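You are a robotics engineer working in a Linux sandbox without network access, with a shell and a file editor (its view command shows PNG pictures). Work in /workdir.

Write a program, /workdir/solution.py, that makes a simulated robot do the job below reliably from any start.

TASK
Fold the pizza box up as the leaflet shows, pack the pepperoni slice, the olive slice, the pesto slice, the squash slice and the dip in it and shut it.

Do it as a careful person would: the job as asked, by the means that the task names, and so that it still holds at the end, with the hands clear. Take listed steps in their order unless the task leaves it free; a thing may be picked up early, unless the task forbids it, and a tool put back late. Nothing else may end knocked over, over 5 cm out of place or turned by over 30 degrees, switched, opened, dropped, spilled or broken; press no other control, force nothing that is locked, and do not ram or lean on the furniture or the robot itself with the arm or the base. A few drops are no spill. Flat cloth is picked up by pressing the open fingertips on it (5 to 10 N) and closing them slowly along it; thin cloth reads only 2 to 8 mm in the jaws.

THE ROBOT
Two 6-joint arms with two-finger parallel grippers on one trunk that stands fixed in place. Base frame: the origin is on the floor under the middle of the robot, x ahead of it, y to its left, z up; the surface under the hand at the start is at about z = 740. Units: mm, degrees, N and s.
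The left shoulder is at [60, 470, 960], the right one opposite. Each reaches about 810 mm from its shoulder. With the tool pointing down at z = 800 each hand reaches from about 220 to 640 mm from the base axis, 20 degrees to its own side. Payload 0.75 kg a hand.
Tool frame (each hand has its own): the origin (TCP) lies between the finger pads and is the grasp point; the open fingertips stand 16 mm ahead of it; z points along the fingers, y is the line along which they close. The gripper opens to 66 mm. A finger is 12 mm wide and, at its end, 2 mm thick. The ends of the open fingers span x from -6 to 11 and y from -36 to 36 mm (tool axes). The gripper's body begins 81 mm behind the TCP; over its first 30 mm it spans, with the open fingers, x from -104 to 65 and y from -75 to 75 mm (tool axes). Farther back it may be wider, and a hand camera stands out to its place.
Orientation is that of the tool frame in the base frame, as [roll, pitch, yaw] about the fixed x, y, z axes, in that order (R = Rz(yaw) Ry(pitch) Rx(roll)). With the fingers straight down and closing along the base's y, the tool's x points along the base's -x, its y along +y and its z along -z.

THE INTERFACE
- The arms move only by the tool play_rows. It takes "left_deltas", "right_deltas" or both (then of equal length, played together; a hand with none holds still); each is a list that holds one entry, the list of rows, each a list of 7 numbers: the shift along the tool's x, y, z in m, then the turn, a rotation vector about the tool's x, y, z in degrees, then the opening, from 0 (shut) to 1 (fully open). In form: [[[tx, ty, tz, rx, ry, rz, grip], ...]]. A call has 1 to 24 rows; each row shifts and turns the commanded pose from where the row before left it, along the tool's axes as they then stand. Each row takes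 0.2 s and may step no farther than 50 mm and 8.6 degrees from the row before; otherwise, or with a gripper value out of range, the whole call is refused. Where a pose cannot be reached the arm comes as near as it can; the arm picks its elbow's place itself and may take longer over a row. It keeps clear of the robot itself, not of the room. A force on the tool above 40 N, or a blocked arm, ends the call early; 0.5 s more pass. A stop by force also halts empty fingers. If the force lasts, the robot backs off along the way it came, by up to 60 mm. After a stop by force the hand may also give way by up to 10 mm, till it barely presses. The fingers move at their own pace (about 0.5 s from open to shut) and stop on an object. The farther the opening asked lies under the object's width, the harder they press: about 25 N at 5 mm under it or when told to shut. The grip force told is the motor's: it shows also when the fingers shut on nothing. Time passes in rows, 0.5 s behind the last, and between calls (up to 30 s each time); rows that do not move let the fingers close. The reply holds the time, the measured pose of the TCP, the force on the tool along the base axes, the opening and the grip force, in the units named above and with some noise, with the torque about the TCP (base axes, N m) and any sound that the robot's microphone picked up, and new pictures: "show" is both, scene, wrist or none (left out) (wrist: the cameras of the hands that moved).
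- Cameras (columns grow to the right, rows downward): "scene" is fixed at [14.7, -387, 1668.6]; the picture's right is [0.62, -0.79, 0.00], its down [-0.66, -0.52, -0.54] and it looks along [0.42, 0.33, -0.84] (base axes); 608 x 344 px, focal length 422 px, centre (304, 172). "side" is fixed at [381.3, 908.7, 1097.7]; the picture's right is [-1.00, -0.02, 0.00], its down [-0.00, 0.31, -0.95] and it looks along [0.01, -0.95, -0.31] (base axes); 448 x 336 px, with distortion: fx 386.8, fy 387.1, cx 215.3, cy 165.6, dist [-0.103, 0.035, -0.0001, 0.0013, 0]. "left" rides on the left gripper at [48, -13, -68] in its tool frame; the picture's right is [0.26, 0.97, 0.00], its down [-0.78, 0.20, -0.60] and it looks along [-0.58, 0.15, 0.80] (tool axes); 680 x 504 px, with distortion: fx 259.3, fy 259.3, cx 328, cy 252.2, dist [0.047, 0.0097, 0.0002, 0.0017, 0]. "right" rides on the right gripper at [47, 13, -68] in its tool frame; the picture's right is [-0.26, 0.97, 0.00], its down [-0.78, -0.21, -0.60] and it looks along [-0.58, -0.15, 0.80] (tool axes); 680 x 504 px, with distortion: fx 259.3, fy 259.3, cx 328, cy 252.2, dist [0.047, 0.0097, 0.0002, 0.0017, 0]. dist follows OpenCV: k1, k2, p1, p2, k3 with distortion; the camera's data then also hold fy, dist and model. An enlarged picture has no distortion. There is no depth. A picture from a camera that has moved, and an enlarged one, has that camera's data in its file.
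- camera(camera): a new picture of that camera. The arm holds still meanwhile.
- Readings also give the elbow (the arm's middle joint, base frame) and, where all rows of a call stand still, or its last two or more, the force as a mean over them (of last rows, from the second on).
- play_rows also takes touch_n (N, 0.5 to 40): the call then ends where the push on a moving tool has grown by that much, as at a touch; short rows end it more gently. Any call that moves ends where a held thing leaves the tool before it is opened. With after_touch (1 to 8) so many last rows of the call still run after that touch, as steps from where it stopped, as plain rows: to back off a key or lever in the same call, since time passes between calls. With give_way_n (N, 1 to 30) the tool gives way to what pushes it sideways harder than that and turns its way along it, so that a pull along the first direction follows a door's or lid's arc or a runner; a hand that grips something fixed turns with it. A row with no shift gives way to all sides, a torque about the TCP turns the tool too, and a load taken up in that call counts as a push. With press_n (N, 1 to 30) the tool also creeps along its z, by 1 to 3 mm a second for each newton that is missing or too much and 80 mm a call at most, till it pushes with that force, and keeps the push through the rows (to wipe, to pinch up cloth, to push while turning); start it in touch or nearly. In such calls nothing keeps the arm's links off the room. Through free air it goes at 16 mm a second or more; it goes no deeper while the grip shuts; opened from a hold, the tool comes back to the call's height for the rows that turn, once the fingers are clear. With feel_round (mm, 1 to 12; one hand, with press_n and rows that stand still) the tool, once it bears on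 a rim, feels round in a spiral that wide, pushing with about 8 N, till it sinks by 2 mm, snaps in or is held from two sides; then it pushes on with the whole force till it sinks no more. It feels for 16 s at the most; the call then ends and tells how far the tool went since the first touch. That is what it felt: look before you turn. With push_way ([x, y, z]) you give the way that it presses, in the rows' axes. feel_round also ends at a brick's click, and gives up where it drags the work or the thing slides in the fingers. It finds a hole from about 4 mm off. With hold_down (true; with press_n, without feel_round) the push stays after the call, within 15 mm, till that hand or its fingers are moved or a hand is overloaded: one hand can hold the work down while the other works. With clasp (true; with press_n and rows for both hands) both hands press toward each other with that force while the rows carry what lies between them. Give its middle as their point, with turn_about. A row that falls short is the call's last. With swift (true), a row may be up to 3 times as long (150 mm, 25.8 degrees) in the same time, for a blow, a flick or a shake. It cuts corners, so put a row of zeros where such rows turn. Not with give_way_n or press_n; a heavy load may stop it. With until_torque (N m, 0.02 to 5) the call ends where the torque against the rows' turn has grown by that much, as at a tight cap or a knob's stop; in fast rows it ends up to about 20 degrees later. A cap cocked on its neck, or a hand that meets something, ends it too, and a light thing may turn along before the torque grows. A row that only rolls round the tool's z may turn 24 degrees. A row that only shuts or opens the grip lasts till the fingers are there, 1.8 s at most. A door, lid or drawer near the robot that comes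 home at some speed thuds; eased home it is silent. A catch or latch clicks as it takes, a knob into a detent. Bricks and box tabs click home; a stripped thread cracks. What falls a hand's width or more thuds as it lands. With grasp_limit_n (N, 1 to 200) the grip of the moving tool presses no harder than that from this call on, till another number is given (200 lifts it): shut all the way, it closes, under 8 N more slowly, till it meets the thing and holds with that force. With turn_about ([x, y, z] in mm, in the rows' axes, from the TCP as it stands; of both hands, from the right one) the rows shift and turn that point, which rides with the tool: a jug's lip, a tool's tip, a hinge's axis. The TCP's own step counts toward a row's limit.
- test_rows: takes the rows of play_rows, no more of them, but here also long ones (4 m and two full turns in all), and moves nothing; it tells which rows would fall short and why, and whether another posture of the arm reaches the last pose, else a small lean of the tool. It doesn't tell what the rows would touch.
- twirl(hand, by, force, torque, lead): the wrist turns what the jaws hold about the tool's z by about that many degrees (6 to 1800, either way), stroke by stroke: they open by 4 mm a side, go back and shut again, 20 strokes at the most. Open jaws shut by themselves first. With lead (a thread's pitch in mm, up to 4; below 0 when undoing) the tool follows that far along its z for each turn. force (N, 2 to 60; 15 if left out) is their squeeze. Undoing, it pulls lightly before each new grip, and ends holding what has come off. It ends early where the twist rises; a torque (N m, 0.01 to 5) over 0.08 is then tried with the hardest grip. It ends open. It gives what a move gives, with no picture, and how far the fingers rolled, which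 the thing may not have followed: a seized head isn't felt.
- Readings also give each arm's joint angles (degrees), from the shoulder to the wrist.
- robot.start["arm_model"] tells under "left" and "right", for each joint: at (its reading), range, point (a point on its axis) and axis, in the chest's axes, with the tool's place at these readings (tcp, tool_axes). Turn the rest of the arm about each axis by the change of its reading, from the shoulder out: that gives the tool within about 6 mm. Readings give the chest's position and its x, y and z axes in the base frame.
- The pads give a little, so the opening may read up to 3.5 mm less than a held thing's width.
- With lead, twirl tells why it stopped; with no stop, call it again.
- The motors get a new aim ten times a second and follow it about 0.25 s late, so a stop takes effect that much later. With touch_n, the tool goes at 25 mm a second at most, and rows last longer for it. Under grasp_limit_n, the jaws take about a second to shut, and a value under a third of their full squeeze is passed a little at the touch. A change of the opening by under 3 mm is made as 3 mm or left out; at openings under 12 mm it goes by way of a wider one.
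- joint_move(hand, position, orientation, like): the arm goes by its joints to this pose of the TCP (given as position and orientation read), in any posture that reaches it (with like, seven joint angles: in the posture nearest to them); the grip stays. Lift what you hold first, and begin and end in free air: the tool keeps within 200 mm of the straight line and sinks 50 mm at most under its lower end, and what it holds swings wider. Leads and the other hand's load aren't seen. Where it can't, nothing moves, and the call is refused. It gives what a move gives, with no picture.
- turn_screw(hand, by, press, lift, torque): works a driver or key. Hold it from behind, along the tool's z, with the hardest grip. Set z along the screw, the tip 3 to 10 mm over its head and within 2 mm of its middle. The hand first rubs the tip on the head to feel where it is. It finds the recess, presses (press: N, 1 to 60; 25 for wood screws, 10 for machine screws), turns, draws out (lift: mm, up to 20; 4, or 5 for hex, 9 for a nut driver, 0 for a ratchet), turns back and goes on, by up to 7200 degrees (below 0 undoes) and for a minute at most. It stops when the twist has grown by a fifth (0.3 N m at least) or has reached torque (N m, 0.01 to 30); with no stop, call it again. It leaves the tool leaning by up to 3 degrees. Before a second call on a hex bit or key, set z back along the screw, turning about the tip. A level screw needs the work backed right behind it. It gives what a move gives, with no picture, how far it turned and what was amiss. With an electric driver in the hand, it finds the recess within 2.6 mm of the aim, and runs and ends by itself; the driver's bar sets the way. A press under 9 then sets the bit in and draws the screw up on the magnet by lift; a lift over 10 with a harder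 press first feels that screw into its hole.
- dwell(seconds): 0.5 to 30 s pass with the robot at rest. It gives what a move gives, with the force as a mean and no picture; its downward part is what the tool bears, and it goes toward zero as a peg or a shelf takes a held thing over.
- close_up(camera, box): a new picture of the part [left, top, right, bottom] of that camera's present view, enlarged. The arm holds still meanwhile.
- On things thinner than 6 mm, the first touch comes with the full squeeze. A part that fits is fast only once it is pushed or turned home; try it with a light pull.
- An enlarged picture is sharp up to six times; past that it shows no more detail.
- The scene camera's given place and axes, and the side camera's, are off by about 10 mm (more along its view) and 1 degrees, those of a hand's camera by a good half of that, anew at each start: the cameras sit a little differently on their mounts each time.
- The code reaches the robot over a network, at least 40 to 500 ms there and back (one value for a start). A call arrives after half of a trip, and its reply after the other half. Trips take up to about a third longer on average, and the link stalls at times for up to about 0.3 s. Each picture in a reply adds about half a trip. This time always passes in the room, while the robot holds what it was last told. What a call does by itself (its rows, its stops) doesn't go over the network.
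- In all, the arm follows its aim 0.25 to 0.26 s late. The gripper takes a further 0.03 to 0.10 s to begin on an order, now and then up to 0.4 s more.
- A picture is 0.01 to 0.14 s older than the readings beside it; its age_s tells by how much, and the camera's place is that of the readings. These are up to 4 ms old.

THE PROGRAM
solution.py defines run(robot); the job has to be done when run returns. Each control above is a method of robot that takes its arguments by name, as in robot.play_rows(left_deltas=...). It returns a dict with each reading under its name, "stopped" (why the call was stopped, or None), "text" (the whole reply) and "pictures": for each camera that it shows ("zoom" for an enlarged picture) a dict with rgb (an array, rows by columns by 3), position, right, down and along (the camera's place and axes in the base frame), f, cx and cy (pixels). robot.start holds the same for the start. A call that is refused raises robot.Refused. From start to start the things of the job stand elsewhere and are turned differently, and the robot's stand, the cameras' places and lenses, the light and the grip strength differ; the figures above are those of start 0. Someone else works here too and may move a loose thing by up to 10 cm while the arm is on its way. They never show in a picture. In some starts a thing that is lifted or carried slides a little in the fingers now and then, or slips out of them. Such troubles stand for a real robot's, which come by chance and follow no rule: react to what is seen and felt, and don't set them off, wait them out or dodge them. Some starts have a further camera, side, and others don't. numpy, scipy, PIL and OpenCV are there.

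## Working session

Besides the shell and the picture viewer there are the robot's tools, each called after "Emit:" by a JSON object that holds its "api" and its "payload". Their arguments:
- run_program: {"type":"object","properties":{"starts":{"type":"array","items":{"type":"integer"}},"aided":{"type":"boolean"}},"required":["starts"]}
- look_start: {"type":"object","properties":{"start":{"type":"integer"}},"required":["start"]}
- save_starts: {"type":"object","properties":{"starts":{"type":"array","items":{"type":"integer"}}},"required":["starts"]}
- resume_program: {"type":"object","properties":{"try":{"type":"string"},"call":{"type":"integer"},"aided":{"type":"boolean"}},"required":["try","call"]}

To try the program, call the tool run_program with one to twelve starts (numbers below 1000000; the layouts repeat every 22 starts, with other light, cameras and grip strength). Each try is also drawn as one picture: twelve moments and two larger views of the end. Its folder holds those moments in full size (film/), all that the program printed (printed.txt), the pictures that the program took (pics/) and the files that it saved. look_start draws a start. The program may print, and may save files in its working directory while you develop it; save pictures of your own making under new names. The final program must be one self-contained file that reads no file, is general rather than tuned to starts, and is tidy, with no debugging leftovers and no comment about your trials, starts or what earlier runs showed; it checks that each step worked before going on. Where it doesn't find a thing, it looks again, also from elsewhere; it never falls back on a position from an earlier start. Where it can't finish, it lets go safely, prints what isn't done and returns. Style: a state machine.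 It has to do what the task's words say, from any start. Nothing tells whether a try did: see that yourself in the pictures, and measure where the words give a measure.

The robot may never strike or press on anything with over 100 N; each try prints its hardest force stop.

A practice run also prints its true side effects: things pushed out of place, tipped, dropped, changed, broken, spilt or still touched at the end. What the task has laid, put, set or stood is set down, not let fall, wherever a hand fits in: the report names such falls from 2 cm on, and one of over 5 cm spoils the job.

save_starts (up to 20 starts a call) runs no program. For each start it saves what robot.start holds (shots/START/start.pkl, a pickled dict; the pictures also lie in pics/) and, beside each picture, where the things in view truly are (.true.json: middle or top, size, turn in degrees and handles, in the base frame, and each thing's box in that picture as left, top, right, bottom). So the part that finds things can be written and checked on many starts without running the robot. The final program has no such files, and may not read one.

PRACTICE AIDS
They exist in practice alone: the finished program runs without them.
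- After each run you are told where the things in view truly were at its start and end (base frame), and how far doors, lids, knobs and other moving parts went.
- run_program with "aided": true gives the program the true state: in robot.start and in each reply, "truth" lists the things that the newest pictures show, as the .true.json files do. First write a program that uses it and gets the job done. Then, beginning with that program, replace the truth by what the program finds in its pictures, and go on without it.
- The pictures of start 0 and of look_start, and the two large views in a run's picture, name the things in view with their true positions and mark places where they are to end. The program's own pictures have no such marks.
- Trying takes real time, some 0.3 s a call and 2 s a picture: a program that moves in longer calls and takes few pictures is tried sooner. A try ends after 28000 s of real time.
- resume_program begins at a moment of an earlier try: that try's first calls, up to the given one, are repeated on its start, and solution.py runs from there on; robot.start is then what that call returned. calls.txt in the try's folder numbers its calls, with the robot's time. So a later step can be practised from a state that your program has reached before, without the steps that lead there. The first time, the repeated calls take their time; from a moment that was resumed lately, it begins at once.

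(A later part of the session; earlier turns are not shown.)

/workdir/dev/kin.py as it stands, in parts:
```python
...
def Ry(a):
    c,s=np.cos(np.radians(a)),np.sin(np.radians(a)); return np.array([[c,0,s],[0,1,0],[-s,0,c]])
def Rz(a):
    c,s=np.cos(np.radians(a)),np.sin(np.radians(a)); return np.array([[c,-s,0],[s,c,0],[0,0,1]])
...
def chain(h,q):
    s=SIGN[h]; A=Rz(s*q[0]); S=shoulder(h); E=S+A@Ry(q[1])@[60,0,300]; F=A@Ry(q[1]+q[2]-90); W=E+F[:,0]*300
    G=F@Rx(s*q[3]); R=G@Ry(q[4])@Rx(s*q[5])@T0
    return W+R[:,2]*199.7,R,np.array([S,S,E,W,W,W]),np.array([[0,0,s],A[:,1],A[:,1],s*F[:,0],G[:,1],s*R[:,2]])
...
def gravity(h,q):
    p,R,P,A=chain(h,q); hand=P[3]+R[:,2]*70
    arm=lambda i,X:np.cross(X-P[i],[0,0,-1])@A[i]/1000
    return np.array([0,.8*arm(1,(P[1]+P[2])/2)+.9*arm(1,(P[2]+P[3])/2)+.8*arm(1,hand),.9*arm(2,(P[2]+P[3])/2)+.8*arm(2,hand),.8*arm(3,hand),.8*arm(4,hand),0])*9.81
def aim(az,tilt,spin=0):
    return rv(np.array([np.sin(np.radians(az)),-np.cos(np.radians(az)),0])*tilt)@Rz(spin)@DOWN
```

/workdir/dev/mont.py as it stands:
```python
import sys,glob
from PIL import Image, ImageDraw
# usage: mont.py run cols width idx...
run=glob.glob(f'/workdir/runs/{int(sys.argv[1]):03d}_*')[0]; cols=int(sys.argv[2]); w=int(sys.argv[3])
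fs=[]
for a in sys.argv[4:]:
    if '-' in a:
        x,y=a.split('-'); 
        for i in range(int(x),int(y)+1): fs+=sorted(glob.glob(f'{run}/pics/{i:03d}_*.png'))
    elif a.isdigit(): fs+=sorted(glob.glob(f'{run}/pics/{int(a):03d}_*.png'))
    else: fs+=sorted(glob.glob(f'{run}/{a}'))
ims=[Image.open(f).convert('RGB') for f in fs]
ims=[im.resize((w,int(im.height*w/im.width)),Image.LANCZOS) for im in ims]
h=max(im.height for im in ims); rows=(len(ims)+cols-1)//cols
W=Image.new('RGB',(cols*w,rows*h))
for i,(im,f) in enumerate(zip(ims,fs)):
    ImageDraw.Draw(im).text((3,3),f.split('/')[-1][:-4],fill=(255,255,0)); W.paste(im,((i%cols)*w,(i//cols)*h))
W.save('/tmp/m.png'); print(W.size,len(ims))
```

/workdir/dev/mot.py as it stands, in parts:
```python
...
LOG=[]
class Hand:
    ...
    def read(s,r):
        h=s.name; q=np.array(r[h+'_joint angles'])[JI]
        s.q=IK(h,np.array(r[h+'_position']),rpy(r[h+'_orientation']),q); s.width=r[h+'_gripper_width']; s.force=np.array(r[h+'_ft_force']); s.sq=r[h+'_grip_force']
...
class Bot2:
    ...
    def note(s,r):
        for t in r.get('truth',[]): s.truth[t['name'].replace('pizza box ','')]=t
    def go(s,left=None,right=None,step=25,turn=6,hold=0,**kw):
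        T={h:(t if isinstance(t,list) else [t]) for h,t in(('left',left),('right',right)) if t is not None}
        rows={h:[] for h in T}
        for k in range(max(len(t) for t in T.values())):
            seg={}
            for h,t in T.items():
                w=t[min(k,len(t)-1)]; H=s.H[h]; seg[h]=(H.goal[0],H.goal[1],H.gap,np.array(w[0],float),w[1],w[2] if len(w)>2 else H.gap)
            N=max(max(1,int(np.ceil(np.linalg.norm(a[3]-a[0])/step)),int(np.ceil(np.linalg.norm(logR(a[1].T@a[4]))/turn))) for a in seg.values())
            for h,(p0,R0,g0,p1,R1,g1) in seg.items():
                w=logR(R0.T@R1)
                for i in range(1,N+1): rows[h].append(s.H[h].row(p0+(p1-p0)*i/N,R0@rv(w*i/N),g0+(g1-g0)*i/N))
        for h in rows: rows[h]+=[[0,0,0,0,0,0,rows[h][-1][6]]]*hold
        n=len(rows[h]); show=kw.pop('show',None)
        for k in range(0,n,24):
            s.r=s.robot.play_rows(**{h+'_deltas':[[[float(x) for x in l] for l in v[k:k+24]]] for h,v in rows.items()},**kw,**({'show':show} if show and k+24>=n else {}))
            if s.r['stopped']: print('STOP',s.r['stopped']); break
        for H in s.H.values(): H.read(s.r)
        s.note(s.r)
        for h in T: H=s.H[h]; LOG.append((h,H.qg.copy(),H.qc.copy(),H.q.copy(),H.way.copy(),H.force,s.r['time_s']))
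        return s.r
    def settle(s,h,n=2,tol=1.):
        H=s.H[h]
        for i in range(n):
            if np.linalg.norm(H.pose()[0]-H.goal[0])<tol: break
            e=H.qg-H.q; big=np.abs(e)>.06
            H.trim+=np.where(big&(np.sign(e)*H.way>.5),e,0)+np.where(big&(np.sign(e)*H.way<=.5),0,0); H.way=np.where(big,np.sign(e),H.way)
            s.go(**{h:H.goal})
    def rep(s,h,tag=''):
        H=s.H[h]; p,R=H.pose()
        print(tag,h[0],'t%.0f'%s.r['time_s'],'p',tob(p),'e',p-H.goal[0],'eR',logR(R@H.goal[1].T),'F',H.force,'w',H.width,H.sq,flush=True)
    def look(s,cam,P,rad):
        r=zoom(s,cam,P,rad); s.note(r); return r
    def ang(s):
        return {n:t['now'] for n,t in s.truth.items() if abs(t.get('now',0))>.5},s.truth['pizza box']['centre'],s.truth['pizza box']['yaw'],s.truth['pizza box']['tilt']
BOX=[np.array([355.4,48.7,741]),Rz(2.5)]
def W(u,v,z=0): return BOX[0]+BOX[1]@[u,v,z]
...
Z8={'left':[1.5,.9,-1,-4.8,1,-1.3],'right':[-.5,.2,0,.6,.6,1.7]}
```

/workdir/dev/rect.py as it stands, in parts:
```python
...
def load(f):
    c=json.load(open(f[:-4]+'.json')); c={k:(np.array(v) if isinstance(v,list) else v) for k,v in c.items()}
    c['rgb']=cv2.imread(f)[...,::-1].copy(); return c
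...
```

Emit:
{"api": "run_program", "payload": {"starts": [8], "aided": true}}

```text
start 8: the program ran to its end; ended at 28 s after 22 calls; force stops 0; side effects: none; picture: runs/006_start8/film.png
truly, at the start (base frame, mm): pizza box middle [355.0, 49.0, 741.0], turned 3.0 degrees; pepperoni slice middle [326.0, -290.0, 759.0], turned -89.0 degrees; pizza box inside top [355.0, 50.0, 742.0], turned 3.0 degrees; olive slice middle [332.0, -380.0, 759.0], turned -88.0 degrees; pesto slice middle [434.0, -284.0, 759.0], turned -84.0 degrees; squash slice middle [440.0, -374.0, 759.0], turned -88.0 degrees; dip middle [539.0, -323.0, 760.0], turned -87.0 degrees; pizza box left front ear middle [245.0, -78.0, 741.0], turned to -0.0 degrees (shut 90.0, open 0.0); pizza box front wall middle [361.0, -72.0, 741.0], turned to -0.0 degrees (shut 90.0, open 0.0); pizza box left side middle [239.0, 44.0, 741.0], turned to 0.0 degrees (shut 90.0, open 0.0); pizza box wall top middle [362.0, -100.0, 741.0], turned to -0.0 degrees (shut 90.0, open 0.0); pizza box inner wall middle [363.0, -128.0, 741.0], turned to -0.0 degrees (shut 90.0, open 0.0); pizza box right front ear middle [477.0, -68.0, 741.0], turned to -0.0 degrees (shut 90.0, open 0.0); pizza box right side middle [472.0, 54.0, 741.0], turned to 0.0 degrees (shut 90.0, open 0.0); pizza box left back ear middle [234.0, 164.0, 741.0], turned to 0.0 degrees (shut 90.0, open 0.0); pizza box back wall middle [350.0, 170.0, 741.0], turned to -0.0 degrees (shut 90.0, open 0.0)
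truly, at the end (base frame, mm): pizza box middle [355.0, 49.0, 741.0], turned 3.0 degrees; pepperoni slice middle [326.0, -290.0, 759.0], turned -89.0 degrees; pizza box inside top [355.0, 50.0, 742.0], turned 3.0 degrees; olive slice middle [332.0, -380.0, 759.0], turned -88.0 degrees; pesto slice middle [434.0, -284.0, 759.0], turned -84.0 degrees; squash slice middle [440.0, -374.0, 759.0], turned -88.0 degrees; dip middle [539.0, -323.0, 760.0], turned -87.0 degrees; pizza box left back ear middle [234.0, 164.0, 741.0], turned to 0.0 degrees (shut 90.0, open 0.0); pizza box left side middle [239.0, 44.0, 741.0], turned to 0.0 degrees (shut 90.0, open 0.0); pizza box back wall middle [350.0, 170.0, 741.0], turned to -0.0 degrees (shut 90.0, open 0.0); pizza box left lid wing middle [237.0, 285.0, 741.0], turned to 0.0 degrees (shut 90.0, open 0.0); pizza box left front ear middle [245.0, -78.0, 741.0], turned to 0.0 degrees (shut 90.0, open 0.0); pizza box lid middle [345.0, 286.0, 741.0], turned to -0.0 degrees (shut 90.0, open 0.0); pizza box front wall middle [361.0, -72.0, 741.0], turned to 0.0 degrees (shut 90.0, open 0.0); pizza box right back ear middle [466.0, 174.0, 741.0], turned to 0.0 degrees (shut 90.0, open 0.0); pizza box right side middle [472.0, 54.0, 741.0], turned to 0.0 degrees (shut 90.0, open 0.0)
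truly, parts that move: pizza box left front ear turns from 90 (shut) to 0 (open) degrees: -0 at the start, -0 to -0 on the way, 0 at the end; pizza box front wall turns from 90 (shut) to 0 (open) degrees: -0 at the start, -0 to -0 on the way, 0 at the end; pizza box left side turns from 90 (shut) to 0 (open) degrees: 0 at the start, 0 to 0 on the way, 0 at the end; pizza box wall top turns from 90 (shut) to 0 (open) degrees: -0 at the start, -0 to -0 on the way, -0 at the end; pizza box inner wall turns from 90 (shut) to 0 (open) degrees: -0 at the start, -0 to -0 on the way, -0 at the end; pizza box right front ear turns from 90 (shut) to 0 (open) degrees: -0 at the start, -0 to -0 on the way, -0 at the end; pizza box right side turns from 90 (shut) to 0 (open) degrees: 0 at the start, 0 to 0 on the way, 0 at the end; pizza box left back ear turns from 90 (shut) to 0 (open) degrees: 0 at the start, 0 to 0 on the way, 0 at the end
 l t6 p [-113.9   59.1   42.4] e [ 0.1 -0.9  2.4] eR [-0.7 -0.5  0.2] F [-4.4  8.4  3.3] w 66.0 0.1
 l t8 p [-114.4   60.5   39.8] e [-0.4  0.5 -0.2] eR [ 0.3  0.1 -0.2] F [ 5.2 -9.1 -6. ] w 66.0 0.2
10 l t9 p [-113.6   59.7   10.8] e [ 0.4 -0.3  0.8] eR [-0.2  0.1 -0.4] F [ 1.6 -2.1  4.4] w 66.0 0.1
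3 l t11 p [-114.    60.4    4.1] e [-0.   0.4  1.1] eR [-0.   0.3 -0.4] F [ 0.  -0.7  4.8] w 66.0 0.0
-3 l t12 p [-114.2   60.2    1.2] e [-0.2  0.2  4.2] eR [-0.1  0.3 -0.8] F [-2.8  5.2 13.1] w 66.0 0.0
-9 l t13 p [-114.    60.1    1.2] e [-0.   0.1 10.2] eR [-0.1  0.2 -0.8] F [-2.5  5.  11.5] w 66.0 0.0
-15 l t14 p [-114.    60.1    1.2] e [-0.   0.1 16.2] eR [-0.1  0.2 -0.8] F [-2.1  4.6 11.6] w 66.0 0.0
closed l t16 p [-114.1   60.     1.2] e [-0.1 -0.  16.2] eR [-0.1  0.3 -0.9] F [-1.9  4.9 11.4] w 57.0 0.0
8 l t18 p [-114.    59.3    6.6] e [-0.5 -0.7 14.7] eR [ 0.   0.3 -0.2] F [-6.   8.6  2.6] w 57.0 0.1
({}, [355.0, 49.0, 741.0], 3.0, 0)
16 l t20 p [-113.3   59.3   10.2] e [-0.8 -0.7 14.5] eR [-0.   0.2 -0.3] F [-5.9  8.1  3.2] w 57.0 0.0
({}, [355.0, 49.0, 741.0], 3.0, 0)
30 l t23 p [-109.9   60.5   17.3] e [-0.6  0.5 15.6] eR [-0.3  0.6 -0.3] F [-7.5  8.2  3.6] w 54.1 0.0
({}, [355.0, 49.0, 741.0], 3.0, 0)
45 l t25 p [-104.5   60.2   21.6] e [ 0.1  0.2 14.5] eR [-0.1  0.3 -0.2] F [-8.7  8.7  4.4] w 54.1 0.1
({}, [355.0, 49.0, 741.0], 3.0, 0)
({}, [355.0, 49.0, 741.0], 3.0, 0)
```

```bash
cd /workdir; ls runs/006_start8/pics | grep png | tr '\n' ' '; python3 dev/mont.py 6 3 448 1-30
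```

```text
000_left.png 000_right.png 000_scene.png 000_side.png 012_zoom.png 013_left.png 014_zoom.png 017_zoom.png 019_zoom.png 021_zoom.png 024_zoom.png 026_zoom.png (1344, 999) 8
```

View /tmp/m.png

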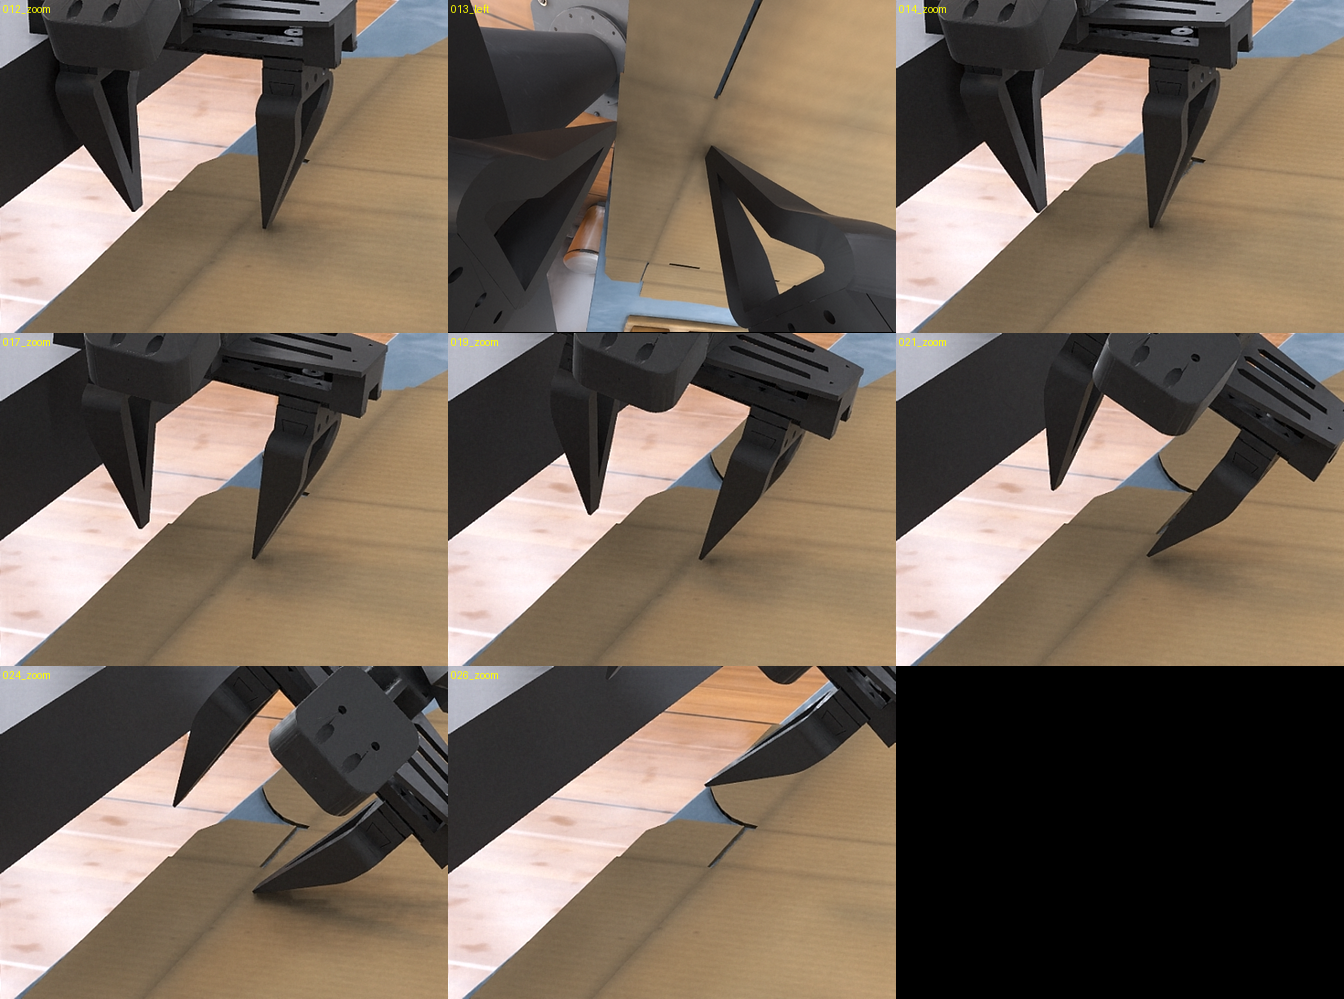

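```bash
cd /workdir/dev; python3 - <<'E'
s=open('mot.py').read()
s=s.replace("""            if s.r['stopped']: print('STOP',s.r['stopped']); break
""","""            x=[l for l in s.r['text'].split('\\n') if not l.startswith(('time_s','left_','right_','chest','left joints','right joints'))]
            if x: print('  TEXT',x)
            if s.r['stopped']: print('STOP',s.r['stopped']); break
""")
open('mot.py','w').write(s)
E
cat > e3.py <<'E'
def run(robot):
    b=Bot2(robot,Z8); L=b.H['left']; B=BOX[1]
    R0=B@aim(0,0,-90)
    b.go(left=(W(-60,120,150),R0,66))
    b.go(left=(W(114,70,40),R0,66)); b.settle('left'); b.rep('left')
    for z in (5,-3,-9,-15):
        b.go(left=(W(114,70,z),R0,66),step=8); b.rep('left',z)
    b.look('side',W(114,70,10),30)
    b.go(left=(W(114,70,-15),R0,57),hold=2,show='wrist'); b.rep('left','closed')
    b.look('side',W(114,70,20),30)
    for a in (8,16,30,45):
        Q=B@Ry(-a)@B.T; piv=W(85.5,70,-12); g=57-a/15
        b.go(left=(piv+Q@B@[g/2,0,0],Q@R0,g),turn=3); b.rep('left',a)
        b.look('side',W(114,70,20),50); print(b.ang())
    b.go(left=(L.goal[0]+[0,0,60],L.goal[1],66))
    b.look('side',W(114,70,20),50); print(b.ang())
    pickle.dump(LOG,open('LOG.pkl','wb'))
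E
cat lib0.py kin.py mot.py e3.py > ../solution.py
```

```text
(no output)
```

Emit:
{"api": "run_program", "payload": {"starts": [8], "aided": true}}

```text
start 8: the program ran to its end; ended at 27 s after 20 calls; force stops 0; side effects: none; picture: runs/007_start8/film.png
truly, at the start (base frame, mm): pizza box middle [355.0, 49.0, 741.0], turned 3.0 degrees; pepperoni slice middle [326.0, -290.0, 759.0], turned -89.0 degrees; pizza box inside top [355.0, 50.0, 742.0], turned 3.0 degrees; olive slice middle [332.0, -380.0, 759.0], turned -88.0 degrees; pesto slice middle [434.0, -284.0, 759.0], turned -84.0 degrees; squash slice middle [440.0, -374.0, 759.0], turned -88.0 degrees; dip middle [539.0, -323.0, 760.0], turned -87.0 degrees; pizza box left front ear middle [245.0, -78.0, 741.0], turned to -0.0 degrees (shut 90.0, open 0.0); pizza box front wall middle [361.0, -72.0, 741.0], turned to -0.0 degrees (shut 90.0, open 0.0); pizza box left side middle [239.0, 44.0, 741.0], turned to 0.0 degrees (shut 90.0, open 0.0); pizza box wall top middle [362.0, -100.0, 741.0], turned to -0.0 degrees (shut 90.0, open 0.0); pizza box inner wall middle [363.0, -128.0, 741.0], turned to -0.0 degrees (shut 90.0, open 0.0); pizza box right front ear middle [477.0, -68.0, 741.0], turned to -0.0 degrees (shut 90.0, open 0.0); pizza box right side middle [472.0, 54.0, 741.0], turned to 0.0 degrees (shut 90.0, open 0.0); pizza box left back ear middle [234.0, 164.0, 741.0], turned to 0.0 degrees (shut 90.0, open 0.0); pizza box back wall middle [350.0, 170.0, 741.0], turned to -0.0 degrees (shut 90.0, open 0.0)
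truly, at the end (base frame, mm): pizza box middle [361.0, 45.0, 741.0], turned 2.0 degrees; pepperoni slice middle [326.0, -290.0, 759.0], turned -89.0 degrees; pizza box inside top [361.0, 47.0, 742.0], turned 2.0 degrees; olive slice middle [332.0, -380.0, 759.0], turned -88.0 degrees; pesto slice middle [434.0, -284.0, 759.0], turned -84.0 degrees; squash slice middle [440.0, -374.0, 759.0], turned -88.0 degrees; dip middle [539.0, -323.0, 760.0], turned -87.0 degrees; pizza box right back ear middle [473.0, 170.0, 741.0], turned to 0.2 degrees (shut 90.0, open 0.0); pizza box right side middle [478.0, 50.0, 741.0], turned to 0.0 degrees (shut 90.0, open 0.0); pizza box back wall middle [356.0, 166.0, 741.0], turned to 0.0 degrees (shut 90.0, open 0.0); pizza box right lid wing middle [459.0, 290.0, 741.0], turned to 0.0 degrees (shut 90.0, open 0.0); pizza box lid middle [352.0, 282.0, 741.0], turned to -0.0 degrees (shut 90.0, open 0.0); pizza box right front ear middle [482.0, -72.0, 741.0], turned to 0.0 degrees (shut 90.0, open 0.0); pizza box left back ear middle [240.0, 161.0, 741.0], turned to 0.0 degrees (shut 90.0, open 0.0); pizza box front wall middle [366.0, -76.0, 741.0], turned to 0.1 degrees (shut 90.0, open 0.0); pizza box left side middle [245.0, 41.0, 741.0], turned to 0.0 degrees (shut 90.0, open 0.0)
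truly, parts that move: pizza box left front ear turns from 90 (shut) to 0 (open) degrees: -0 at the start, -0 to -0 on the way, -0 at the end; pizza box front wall turns from 90 (shut) to 0 (open) degrees: -0 at the start, -0 to 0.1 on the way, 0.1 at the end; pizza box left side turns from 90 (shut) to 0 (open) degrees: 0 at the start, 0 to 0 on the way, 0 at the end; pizza box wall top turns from 90 (shut) to 0 (open) degrees: -0 at the start, -0 to -0 on the way, -0 at the end; pizza box inner wall turns from 90 (shut) to 0 (open) degrees: -0 at the start, -0 to -0 on the way, -0 at the end; pizza box right front ear turns from 90 (shut) to 0 (open) degrees: -0 at the start, -0 to -0 on the way, 0 at the end; pizza box right side turns from 90 (shut) to 0 (open) degrees: 0 at the start, 0 to 0 on the way, 0 at the end; pizza box left back ear turns from 90 (shut) to 0 (open) degrees: 0 at the start, 0 to 0 on the way, 0 at the end
 l t7 p [114.4  70.3  39.7] e [ 0.4  0.4 -0.3] eR [-0.1  0.  -0. ] F [-12.1   9.9   1.7] w 66.0 0.0
5 l t9 p [116.8  69.    5.6] e [ 2.9 -0.9  0.6] eR [-0.3 -0.5  0.2] F [ 3.1 -1.3  4.5] w 66.0 0.2
-3 l t10 p [116.4  69.7  -0.3] e [ 2.4 -0.2  2.7] eR [-0.1 -0.4  0.3] F [-1.8  2.6  8.5] w 66.0 0.1
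-9 l t12 p [116.5  69.4  -0.4] e [ 2.6 -0.4  8.6] eR [-0.2 -0.4  0.1] F [-13.   11.2  16.1] w 66.0 0.0
-15 l t13 p [117.8  67.8  -0.3] e [ 3.9 -2.  14.7] eR [-0.4 -0.6 -0.3] F [-11.6  10.3  23.4] w 66.0 0.3
closed l t15 p [117.2  65.7  -0.6] e [ 3.4 -4.2 14.4] eR [-0.5 -0.8 -0.5] F [-10.7   9.2  22. ] w 58.0 2.8
8 l t17 p [118.9  63.9   4.5] e [ 5.7 -5.9 12.6] eR [-0.9 -1.  -0.4] F [ 7.5 -6.8  5.6] w 57.1 0.7
({}, [362.0, 45.0, 741.0], 2.0, 0)
16 l t19 p [118.   63.8   8.8] e [ 5.9 -5.9 13.1] eR [-1.  -1.2 -0.1] F [ 6.9 -6.3  5.3] w 56.8 0.1
({}, [362.0, 45.0, 741.0], 2.0, 0)
30 l t22 p [115.   63.4  15.6] e [ 6.  -6.4 13.9] eR [-1.2 -1.1 -0.3] F [ 4.3 -6.7  4.9] w 56.4 0.1
({}, [362.0, 45.0, 741.0], 2.0, 0)
45 l t24 p [109.1  62.6  20.2] e [ 4.9 -7.2 13.2] eR [-0.9 -1.4 -0.7] F [-1.1 -0.1 14. ] w 52.4 0.1
({}, [363.0, 44.0, 741.0], 2.0, 0)
({}, [361.0, 45.0, 741.0], 2.0, 0)
```

```bash
cd /workdir; python3 dev/mont.py 7 4 380 1-30
```

```text
(1520, 564) 8
```

View /tmp/m.png

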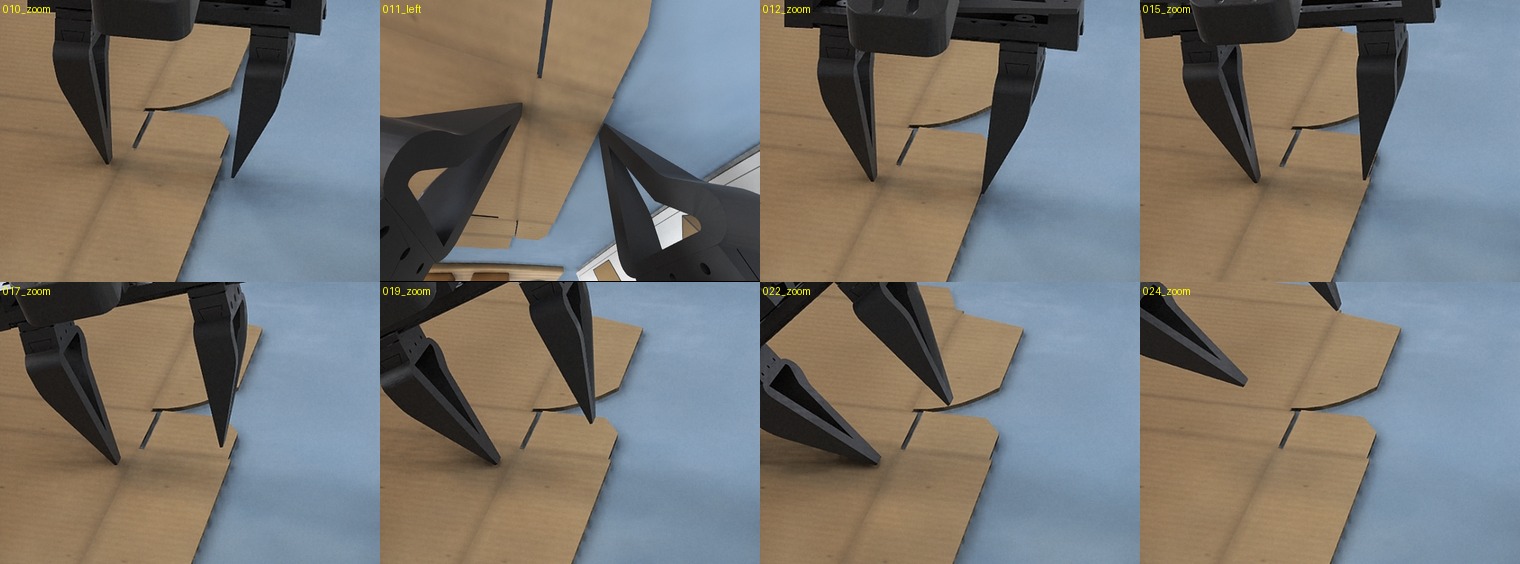

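```bash
cd /workdir/dev; cat > e3.py <<'E'
def run(robot):
    b=Bot2(robot,Z8); L=b.H['left']; B=BOX[1]
    R0=B@aim(0,0,-90)
    b.go(left=(W(-60,120,150),R0,66))
    b.go(left=(W(110,70,40),R0,66)); b.settle('left')
    b.go(left=(W(110,70,-12),R0,66),step=8); b.rep('left')
    b.look('side',W(140,70,5),20)
    b.go(left=(W(110,70,-12),R0,50),hold=5,show='wrist',grasp_limit_n=8); b.rep('left','closed')
    b.look('side',W(140,70,5),20)
    for a in (1,2,4,8,16,30,45):
        Q=B@Ry(-a)@B.T; piv=W(81,70,-12); g=50
        b.go(left=(piv+Q@B@[29,0,0],Q@R0,g),turn=2); b.rep('left',a); print(b.ang())
        if a>1: b.look('side',W(130,70,20),30); print(b.ang())
    b.go(left=(L.goal[0]+[0,0,60],L.goal[1],66))
    b.look('side',W(114,70,20),50); print(b.ang())
    pickle.dump(LOG,open('LOG.pkl','wb'))
E
cat lib0.py kin.py mot.py e3.py > ../solution.py
```

```text
(no output)
```

Emit:
{"api": "run_program", "payload": {"starts": [8], "aided": true}}

```text
start 8: the program ran to its end; ended at 32 s after 23 calls; force stops 0; side effects: none; picture: runs/008_start8/film.png
truly, at the start (base frame, mm): pizza box middle [355.0, 49.0, 741.0], turned 3.0 degrees; pepperoni slice middle [326.0, -290.0, 759.0], turned -89.0 degrees; pizza box inside top [355.0, 50.0, 742.0], turned 3.0 degrees; olive slice middle [332.0, -380.0, 759.0], turned -88.0 degrees; pesto slice middle [434.0, -284.0, 759.0], turned -84.0 degrees; squash slice middle [440.0, -374.0, 759.0], turned -88.0 degrees; dip middle [539.0, -323.0, 760.0], turned -87.0 degrees; pizza box left front ear middle [245.0, -78.0, 741.0], turned to -0.0 degrees (shut 90.0, open 0.0); pizza box front wall middle [361.0, -72.0, 741.0], turned to -0.0 degrees (shut 90.0, open 0.0); pizza box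 left side middle [239.0, 44.0, 741.0], turned to 0.0 degrees (shut 90.0, open 0.0); pizza box wall top middle [362.0, -100.0, 741.0], turned to -0.0 degrees (shut 90.0, open 0.0); pizza box inner wall middle [363.0, -128.0, 741.0], turned to -0.0 degrees (shut 90.0, open 0.0); pizza box right front ear middle [477.0, -68.0, 741.0], turned to -0.0 degrees (shut 90.0, open 0.0); pizza box right side middle [472.0, 54.0, 741.0], turned to 0.0 degrees (shut 90.0, open 0.0); pizza box left back ear middle [234.0, 164.0, 741.0], turned to 0.0 degrees (shut 90.0, open 0.0); pizza box back wall middle [350.0, 170.0, 741.0], turned to -0.0 degrees (shut 90.0, open 0.0)
truly, at the end (base frame, mm): pizza box middle [365.0, 43.0, 741.0], turned 3.0 degrees; pepperoni slice middle [326.0, -290.0, 759.0], turned -89.0 degrees; pizza box inside top [365.0, 44.0, 742.0], turned 3.0 degrees; olive slice middle [332.0, -380.0, 759.0], turned -88.0 degrees; pesto slice middle [434.0, -284.0, 759.0], turned -84.0 degrees; squash slice middle [440.0, -374.0, 759.0], turned -88.0 degrees; dip middle [539.0, -323.0, 760.0], turned -87.0 degrees; pizza box right back ear middle [476.0, 169.0, 741.0], turned to 0.1 degrees (shut 90.0, open 0.0); pizza box right side middle [482.0, 48.0, 741.0], turned to 0.0 degrees (shut 90.0, open 0.0); pizza box back wall middle [360.0, 164.0, 741.0], turned to 0.0 degrees (shut 90.0, open 0.0); pizza box right lid wing middle [461.0, 289.0, 741.0], turned to 0.0 degrees (shut 90.0, open 0.0); pizza box lid middle [354.0, 280.0, 741.0], turned to -0.0 degrees (shut 90.0, open 0.0); pizza box right front ear middle [487.0, -73.0, 741.0], turned to 0.0 degrees (shut 90.0, open 0.0); pizza box left back ear middle [243.0, 158.0, 741.0], turned to 0.0 degrees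 (shut 90.0, open 0.0); pizza box front wall middle [371.0, -78.0, 741.0], turned to 0.1 degrees (shut 90.0, open 0.0); pizza box left side middle [249.0, 38.0, 741.0], turned to 0.0 degrees (shut 90.0, open 0.0)
truly, parts that move: pizza box left front ear turns from 90 (shut) to 0 (open) degrees: -0 at the start, -0 to -0 on the way, -0 at the end; pizza box front wall turns from 90 (shut) to 0 (open) degrees: -0 at the start, -0 to 0.1 on the way, 0.1 at the end; pizza box left side turns from 90 (shut) to 0 (open) degrees: 0 at the start, 0 to 0 on the way, 0 at the end; pizza box wall top turns from 90 (shut) to 0 (open) degrees: -0 at the start, -0 to -0 on the way, -0 at the end; pizza box inner wall turns from 90 (shut) to 0 (open) degrees: -0 at the start, -0 to -0 on the way, -0 at the end; pizza box right front ear turns from 90 (shut) to 0 (open) degrees: -0 at the start, -0 to -0 on the way, 0 at the end; pizza box right side turns from 90 (shut) to 0 (open) degrees: 0 at the start, 0 to 0 on the way, 0 at the end; pizza box left back ear turns from 90 (shut) to 0 (open) degrees: 0 at the start, 0 to 0 on the way, 0 at the end
 l t11 p [111.4  67.8  -0.6] e [ 1.5 -2.1 11.4] eR [-0.7 -0.  -0.7] F [-12.7  11.9  21.3] w 66.0 0.4
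closed l t15 p [109.8  63.8  -0.6] e [ 0.1 -6.3 11.4] eR [-0.8 -0.2 -0.8] F [-11.1   8.8  19.9] w 50.2 2.9
1 l t17 p [111.2  62.6   0.2] e [ 1.5 -7.3 11.7] eR [-0.6 -0.7 -0.6] F [ 4.6 -6.5  7. ] w 49.8 1.8
({}, [363.0, 44.0, 741.0], 3.0, 0)
2 l t18 p [111.7  62.4   0.7] e [ 2.1 -7.5 11.7] eR [-0.8 -0.7 -0.5] F [ 7.2 -7.3  7. ] w 49.8 1.6
({}, [364.0, 44.0, 741.0], 3.0, 0)
({}, [364.0, 44.0, 741.0], 3.0, 0)
4 l t20 p [112.2  62.1   1.9] e [ 2.7 -7.8 11.8] eR [-1.  -0.8 -0.5] F [ 6.8 -7.4  5.9] w 49.6 1.8
({}, [364.0, 44.0, 741.0], 3.0, 0)
({}, [364.0, 43.0, 741.0], 3.0, 0)
8 l t21 p [112.3  62.    3.8] e [ 2.9 -7.9 11.7] eR [-1.  -0.7 -0.4] F [ 6.2 -6.2  6.7] w 49.5 0.7
({}, [365.0, 43.0, 741.0], 3.0, 0)
({}, [365.0, 43.0, 741.0], 3.0, 0)
16 l t24 p [111.6  61.5   7.7] e [ 3.1 -8.3 11.7] eR [-1.  -0.8 -0.5] F [ 5.1 -7.1  4.5] w 49.3 0.8
({}, [365.0, 43.0, 741.0], 3.0, 0)
({}, [365.0, 43.0, 741.0], 3.0, 0)
30 l t26 p [110.1  60.7  13.6] e [ 4.4 -9.2 11.1] eR [-1.1 -1.  -0.7] F [ 4.6 -7.7  3.3] w 49.0 0.1
({}, [366.0, 43.0, 741.0], 3.0, 0)
({}, [366.0, 43.0, 741.0], 3.0, 0)
45 l t30 p [107.8  63.8  19. ] e [ 6.6 -5.9 10.5] eR [-0.9 -1.2 -0.1] F [ 1.  -0.6  9.1] w 48.5 0.1
({}, [366.0, 43.0, 741.0], 3.0, 0)
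({}, [366.0, 43.0, 741.0], 3.0, 0)
({}, [365.0, 43.0, 741.0], 3.0, 0)
```

```bash
cd /workdir; python3 dev/mont.py 8 3 448 1-16 | cat
```

```text
(1344, 666) 5
```

View /tmp/m.png

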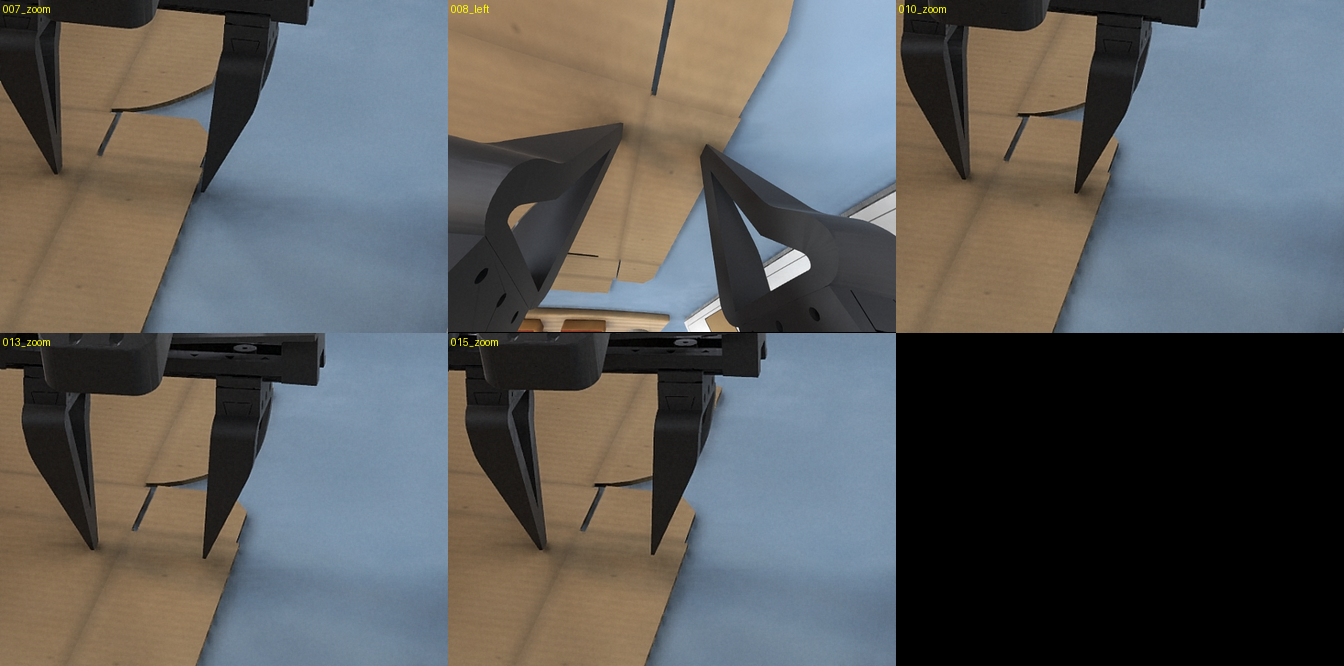

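```bash
cd /workdir/dev; cat > an5.py <<'E'
exec(open('lib0.py').read()); exec(open('kin.py').read())
np.set_printoptions(precision=2)
import glob
X=[];Y=[];G=[]
for f in sorted(glob.glob('../runs/00[78]*/LOG.pkl')):
    for h,qg,qc,q,way,F,t in pickle.load(open(f,'rb')):
        p,R,P,A=chain(h,q); tau=np.array([np.cross(A[i],p-P[i])@F/1000 for i in range(6)])
        X.append(q-qc);Y.append(tau);G.append(gravity(h,q))
X=np.array(X);Y=np.array(Y);G=np.array(G)
for i in range(5):
    A=np.stack([X[:,i],np.ones(len(X))],1); k=np.linalg.lstsq(A,Y[:,i],rcond=None)[0]; print(i,k,np.std(A@k-Y[:,i]),np.std(Y[:,i]))
print(np.hstack([X[:,:5],Y[:,:5]])[:14])
E
python3 an5.py
```

```text
0 [1.02 0.25] 0.4880036376192297 0.5274976382482447
1 [ 2.6  -1.87] 2.771521114668873 3.613412474787201
2 [ 5.03 -1.2 ] 1.4724710998733652 3.3442652684776313
3 [ 0.17 -0.24] 0.2874778834094174 0.29756943917504663
4 [ 0.29 -0.09] 2.36168677688317 2.369008394416799
[[ 0.18  0.6  -0.04  0.09 -0.11 -0.19 -0.16 -4.26  0.07 -2.75]
 [ 0.01 -0.75  1.04  0.72 -0.33  0.48  1.69  4.78 -0.02  3.21]
 [-0.22 -0.73  1.07  1.21 -0.42  0.18  1.58  4.59 -0.1   3.11]
 [-0.2  -0.68 -0.23  0.97  0.1  -0.55 -3.04 -2.31 -0.08 -0.67]
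 [-0.2  -0.91 -0.18  0.91  0.53 -0.44 -3.96 -1.23 -0.07  0.56]
 [-0.23 -1.55 -0.09  1.    1.1  -0.06 -5.23  1.59 -0.02  3.35]
 [-0.19 -2.03 -0.31  1.01  1.68 -0.18 -9.53 -0.98  0.06  2.96]
 [ 0.04 -1.95 -0.41  0.93  1.48 -0.01 -9.07 -1.1   0.11  2.68]
 [-0.1  -0.09 -0.98  1.22  0.93  0.15 -5.   -5.2  -0.04 -2.15]
 [-0.07 -0.26 -0.71  0.97  0.64  0.15 -4.63 -4.97 -0.32 -2.  ]
 [-0.21 -0.38 -0.71  1.36  0.52  1.19 -4.06 -4.38 -0.53 -1.54]
 [-0.   -1.77 -0.47  0.15 -0.16  0.41 -6.94 -3.45 -0.93  0.84]
 [-0.03  0.86 -0.04 -0.21 -0.41  0.79  2.63 -1.69 -0.29 -1.76]
 [ 0.18  0.6  -0.04  0.09 -0.11 -0.19 -0.16 -4.26  0.07 -2.75]]
```

```bash
cd /workdir/dev; python3 - <<'E'
s=open('mot.py').read()
s=s.replace("H.way.copy(),H.force,s.r['time_s']))","H.way.copy(),H.force,np.array(s.r[h+'_ft_torque']),s.r['time_s']))")
s=s.replace("""        for t in r.get('truth',[]): s.truth[t['name'].replace('pizza box ','')]=t
""","""        for t in r.get('truth',[]): s.truth[t['name'].replace('pizza box ','')]=t
        s.fresh=r.get('truth',[])
    def sync(s):
        A=[];B=[]
        for t in s.fresh:
            m={'pizza box':(0,0),'pizza box left side':(-91.3,0),'pizza box right side':(91.3,0),'pizza box front wall':(0,-95.7),'pizza box back wall':(0,95.7)}.get(t['name'])
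            if m is not None: A.append(m);B.append(t.get('pivot',t['centre'])[:2])
        if len(A)<2: print('nosync'); return
        A=np.array(A);B=np.array(B);a=A-A.mean(0);b=B-B.mean(0)
        th=np.degrees(np.arctan2((a[:,0]*b[:,1]-a[:,1]*b[:,0]).sum(),(a*b).sum()))
        BOX[0]=np.append(B.mean(0)-Rz(th)[:2,:2]@A.mean(0),741); BOX[1]=Rz(th)
""")
open('mot.py','w').write(s)
E
cat > e3.py <<'E'
def run(robot):
    b=Bot2(robot,Z8); L=b.H['left']
    b.go(left=(W(-60,120,150),aim(0,0,-90),66))
    for pre,lim in ((3,8),(3,15),(6,8)):
        B=BOX[1]; R0=B@aim(0,0,-90); R1=B@Ry(pre)@B.T@R0
        b.go(left=(W(111,70,25),R1,66)); b.settle('left')
        b.go(left=(W(111,70,-6),R1,66),step=8); b.rep('left')
        b.go(left=(W(111,70,-6),R1,50),hold=5,grasp_limit_n=lim); b.rep('left','closed')
        b.look('side',W(140,70,5),20)
        for a in (-1,3,10,25,45):
            Q=B@Ry(-a)@B.T; piv=W(81,70,-6); g=50
            b.go(left=(piv+Q@B@[29,0,0],Q@R0,g),turn=2); print(a,L.width,L.sq,b.ang())
            if a in(3,25): b.look('side',W(130,70,20),30)
            if a>5 and abs(b.truth['right side']['now'])<1: break
        b.go(left=(L.goal[0]+[0,0,60],L.goal[1],66))
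        b.look('side',W(114,70,20),50); print(b.ang()); b.sync()
        if b.truth['right side']['now']>5: break
    pickle.dump(LOG,open('LOG.pkl','wb'))
E
cat lib0.py kin.py mot.py e3.py > ../solution.py
```

```text
(no output)
```

Emit:
{"api": "run_program", "payload": {"starts": [8], "aided": true}}

```text
start 8: the program ran to its end; ended at 52 s after 37 calls; force stops 0; side effects: none; picture: runs/009_start8/film.png
truly, at the start (base frame, mm): pizza box middle [355.0, 49.0, 741.0], turned 3.0 degrees; pepperoni slice middle [326.0, -290.0, 759.0], turned -89.0 degrees; pizza box inside top [355.0, 50.0, 742.0], turned 3.0 degrees; olive slice middle [332.0, -380.0, 759.0], turned -88.0 degrees; pesto slice middle [434.0, -284.0, 759.0], turned -84.0 degrees; squash slice middle [440.0, -374.0, 759.0], turned -88.0 degrees; dip middle [539.0, -323.0, 760.0], turned -87.0 degrees; pizza box left front ear middle [245.0, -78.0, 741.0], turned to -0.0 degrees (shut 90.0, open 0.0); pizza box front wall middle [361.0, -72.0, 741.0], turned to -0.0 degrees (shut 90.0, open 0.0); pizza box left side middle [239.0, 44.0, 741.0], turned to 0.0 degrees (shut 90.0, open 0.0); pizza box wall top middle [362.0, -100.0, 741.0], turned to -0.0 degrees (shut 90.0, open 0.0); pizza box inner wall middle [363.0, -128.0, 741.0], turned to -0.0 degrees (shut 90.0, open 0.0); pizza box right front ear middle [477.0, -68.0, 741.0], turned to -0.0 degrees (shut 90.0, open 0.0); pizza box right side middle [472.0, 54.0, 741.0], turned to 0.0 degrees (shut 90.0, open 0.0); pizza box left back ear middle [234.0, 164.0, 741.0], turned to 0.0 degrees (shut 90.0, open 0.0); pizza box back wall middle [350.0, 170.0, 741.0], turned to -0.0 degrees (shut 90.0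, open 0.0)
truly, at the end (base frame, mm): pizza box middle [352.0, 47.0, 741.0], turned 3.0 degrees; pepperoni slice middle [326.0, -290.0, 759.0], turned -89.0 degrees; pizza box inside top [352.0, 49.0, 742.0], turned 3.0 degrees; olive slice middle [332.0, -380.0, 759.0], turned -88.0 degrees; pesto slice middle [434.0, -284.0, 759.0], turned -84.0 degrees; squash slice middle [440.0, -374.0, 759.0], turned -88.0 degrees; dip middle [539.0, -323.0, 760.0], turned -87.0 degrees; pizza box right back ear middle [463.0, 173.0, 741.0], turned to 0.1 degrees (shut 90.0, open 0.0); pizza box right side middle [468.0, 52.0, 741.0], turned to 0.0 degrees (shut 90.0, open 0.0); pizza box back wall middle [346.0, 168.0, 741.0], turned to 0.0 degrees (shut 90.0, open 0.0); pizza box right lid wing middle [448.0, 293.0, 741.0], turned to 0.0 degrees (shut 90.0, open 0.0); pizza box right front ear middle [474.0, -69.0, 741.0], turned to 0.0 degrees (shut 90.0, open 0.0); pizza box lid middle [341.0, 284.0, 741.0], turned to -0.0 degrees (shut 90.0, open 0.0); pizza box front wall middle [357.0, -74.0, 741.0], turned to 0.0 degrees (shut 90.0, open 0.0); pizza box left back ear middle [230.0, 162.0, 741.0], turned to 0.1 degrees (shut 90.0, open 0.0); pizza box left side middle [235.0, 42.0, 741.0], turned to 0.0 degrees (shut 90.0, open 0.0)
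truly, parts that move: pizza box left front ear turns from 90 (shut) to 0 (open) degrees: -0 at the start, -0 to -0 on the way, -0 at the end; pizza box front wall turns from 90 (shut) to 0 (open) degrees: -0 at the start, -0 to -0 on the way, 0 at the end; pizza box left side turns from 90 (shut) to 0 (open) degrees: 0 at the start, 0 to 0 on the way, 0 at the end; pizza box wall top turns from 90 (shut) to 0 (open) degrees: -0 at the start, -0 to -0 on the way, -0 at the end; pizza box inner wall turns from 90 (shut) to 0 (open) degrees: -0 at the start, -0 to -0 on the way, -0 at the end; pizza box right front ear turns from 90 (shut) to 0 (open) degrees: -0 at the start, -0 to -0 on the way, 0 at the end; pizza box right side turns from 90 (shut) to 0 (open) degrees: 0 at the start, -0.1 to 6.1 on the way, 0 at the end; pizza box left back ear turns from 90 (shut) to 0 (open) degrees: 0 at the start, 0 to 0.1 on the way, 0.1 at the end
 l t10 p [111.9  66.5  -1.3] e [ 1.1 -3.4  4.7] eR [-0.3  0.  -0.2] F [-2.9  3.6 10.1] w 65.5 0.1
closed l t14 p [115.6  66.7  -1.8] e [ 4.7 -3.1  4.2] eR [-0.7 -0.5 -0.2] F [-1.5  2.2  9.4] w 51.7 4.2
-1 51.7 4.0 ({'right side': 2.5}, [356.0, 49.0, 741.0], 3.0, 0)
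3 51.7 3.8 ({'right side': 6.1}, [356.0, 49.0, 741.0], 3.0, 0)
10 50.3 0.1 ({}, [357.0, 49.0, 741.0], 3.0, 0)
({}, [354.0, 49.0, 741.0], 3.0, 0)
 l t26 p [111.4  72.2  -1.4] e [0.3 2.2 4.6] eR [ 0.5 -0.   0.4] F [-8.5  6.5 14.2] w 64.6 0.0
closed l t29 p [114.6  71.7  -1.6] e [3.5 1.8 4.4] eR [-0.  -0.4  0.4] F [-11.1   9.9  11.4] w 52.5 6.8
-1 51.3 3.6 ({'right side': 1.8}, [355.0, 48.0, 741.0], 3.0, 0)
3 51.3 3.6 ({'right side': 5.9}, [355.0, 48.0, 741.0], 3.0, 0)
10 50.0 0.0 ({}, [355.0, 48.0, 741.0], 3.0, 0)
({}, [353.0, 48.0, 741.0], 3.0, 0)
 l t41 p [109.6  69.7   0.7] e [-1.4 -0.4  6.7] eR [0.2 1.  0.7] F [-17.3  13.7  17.6] w 63.9 0.1
closed l t44 p [116.3  69.8  -0.4] e [5.3 0.  5.6] eR [-0.4 -0.1  0.8] F [-3.6  3.8 10.8] w 50.3 0.0
-1 50.7 0.2 ({}, [353.0, 48.0, 741.0], 3.0, 0)
3 50.7 0.4 ({}, [353.0, 48.0, 741.0], 3.0, 0)
10 50.5 0.0 ({}, [354.0, 47.0, 741.0], 3.0, 0)
({}, [352.0, 47.0, 741.0], 3.0, 0)
```

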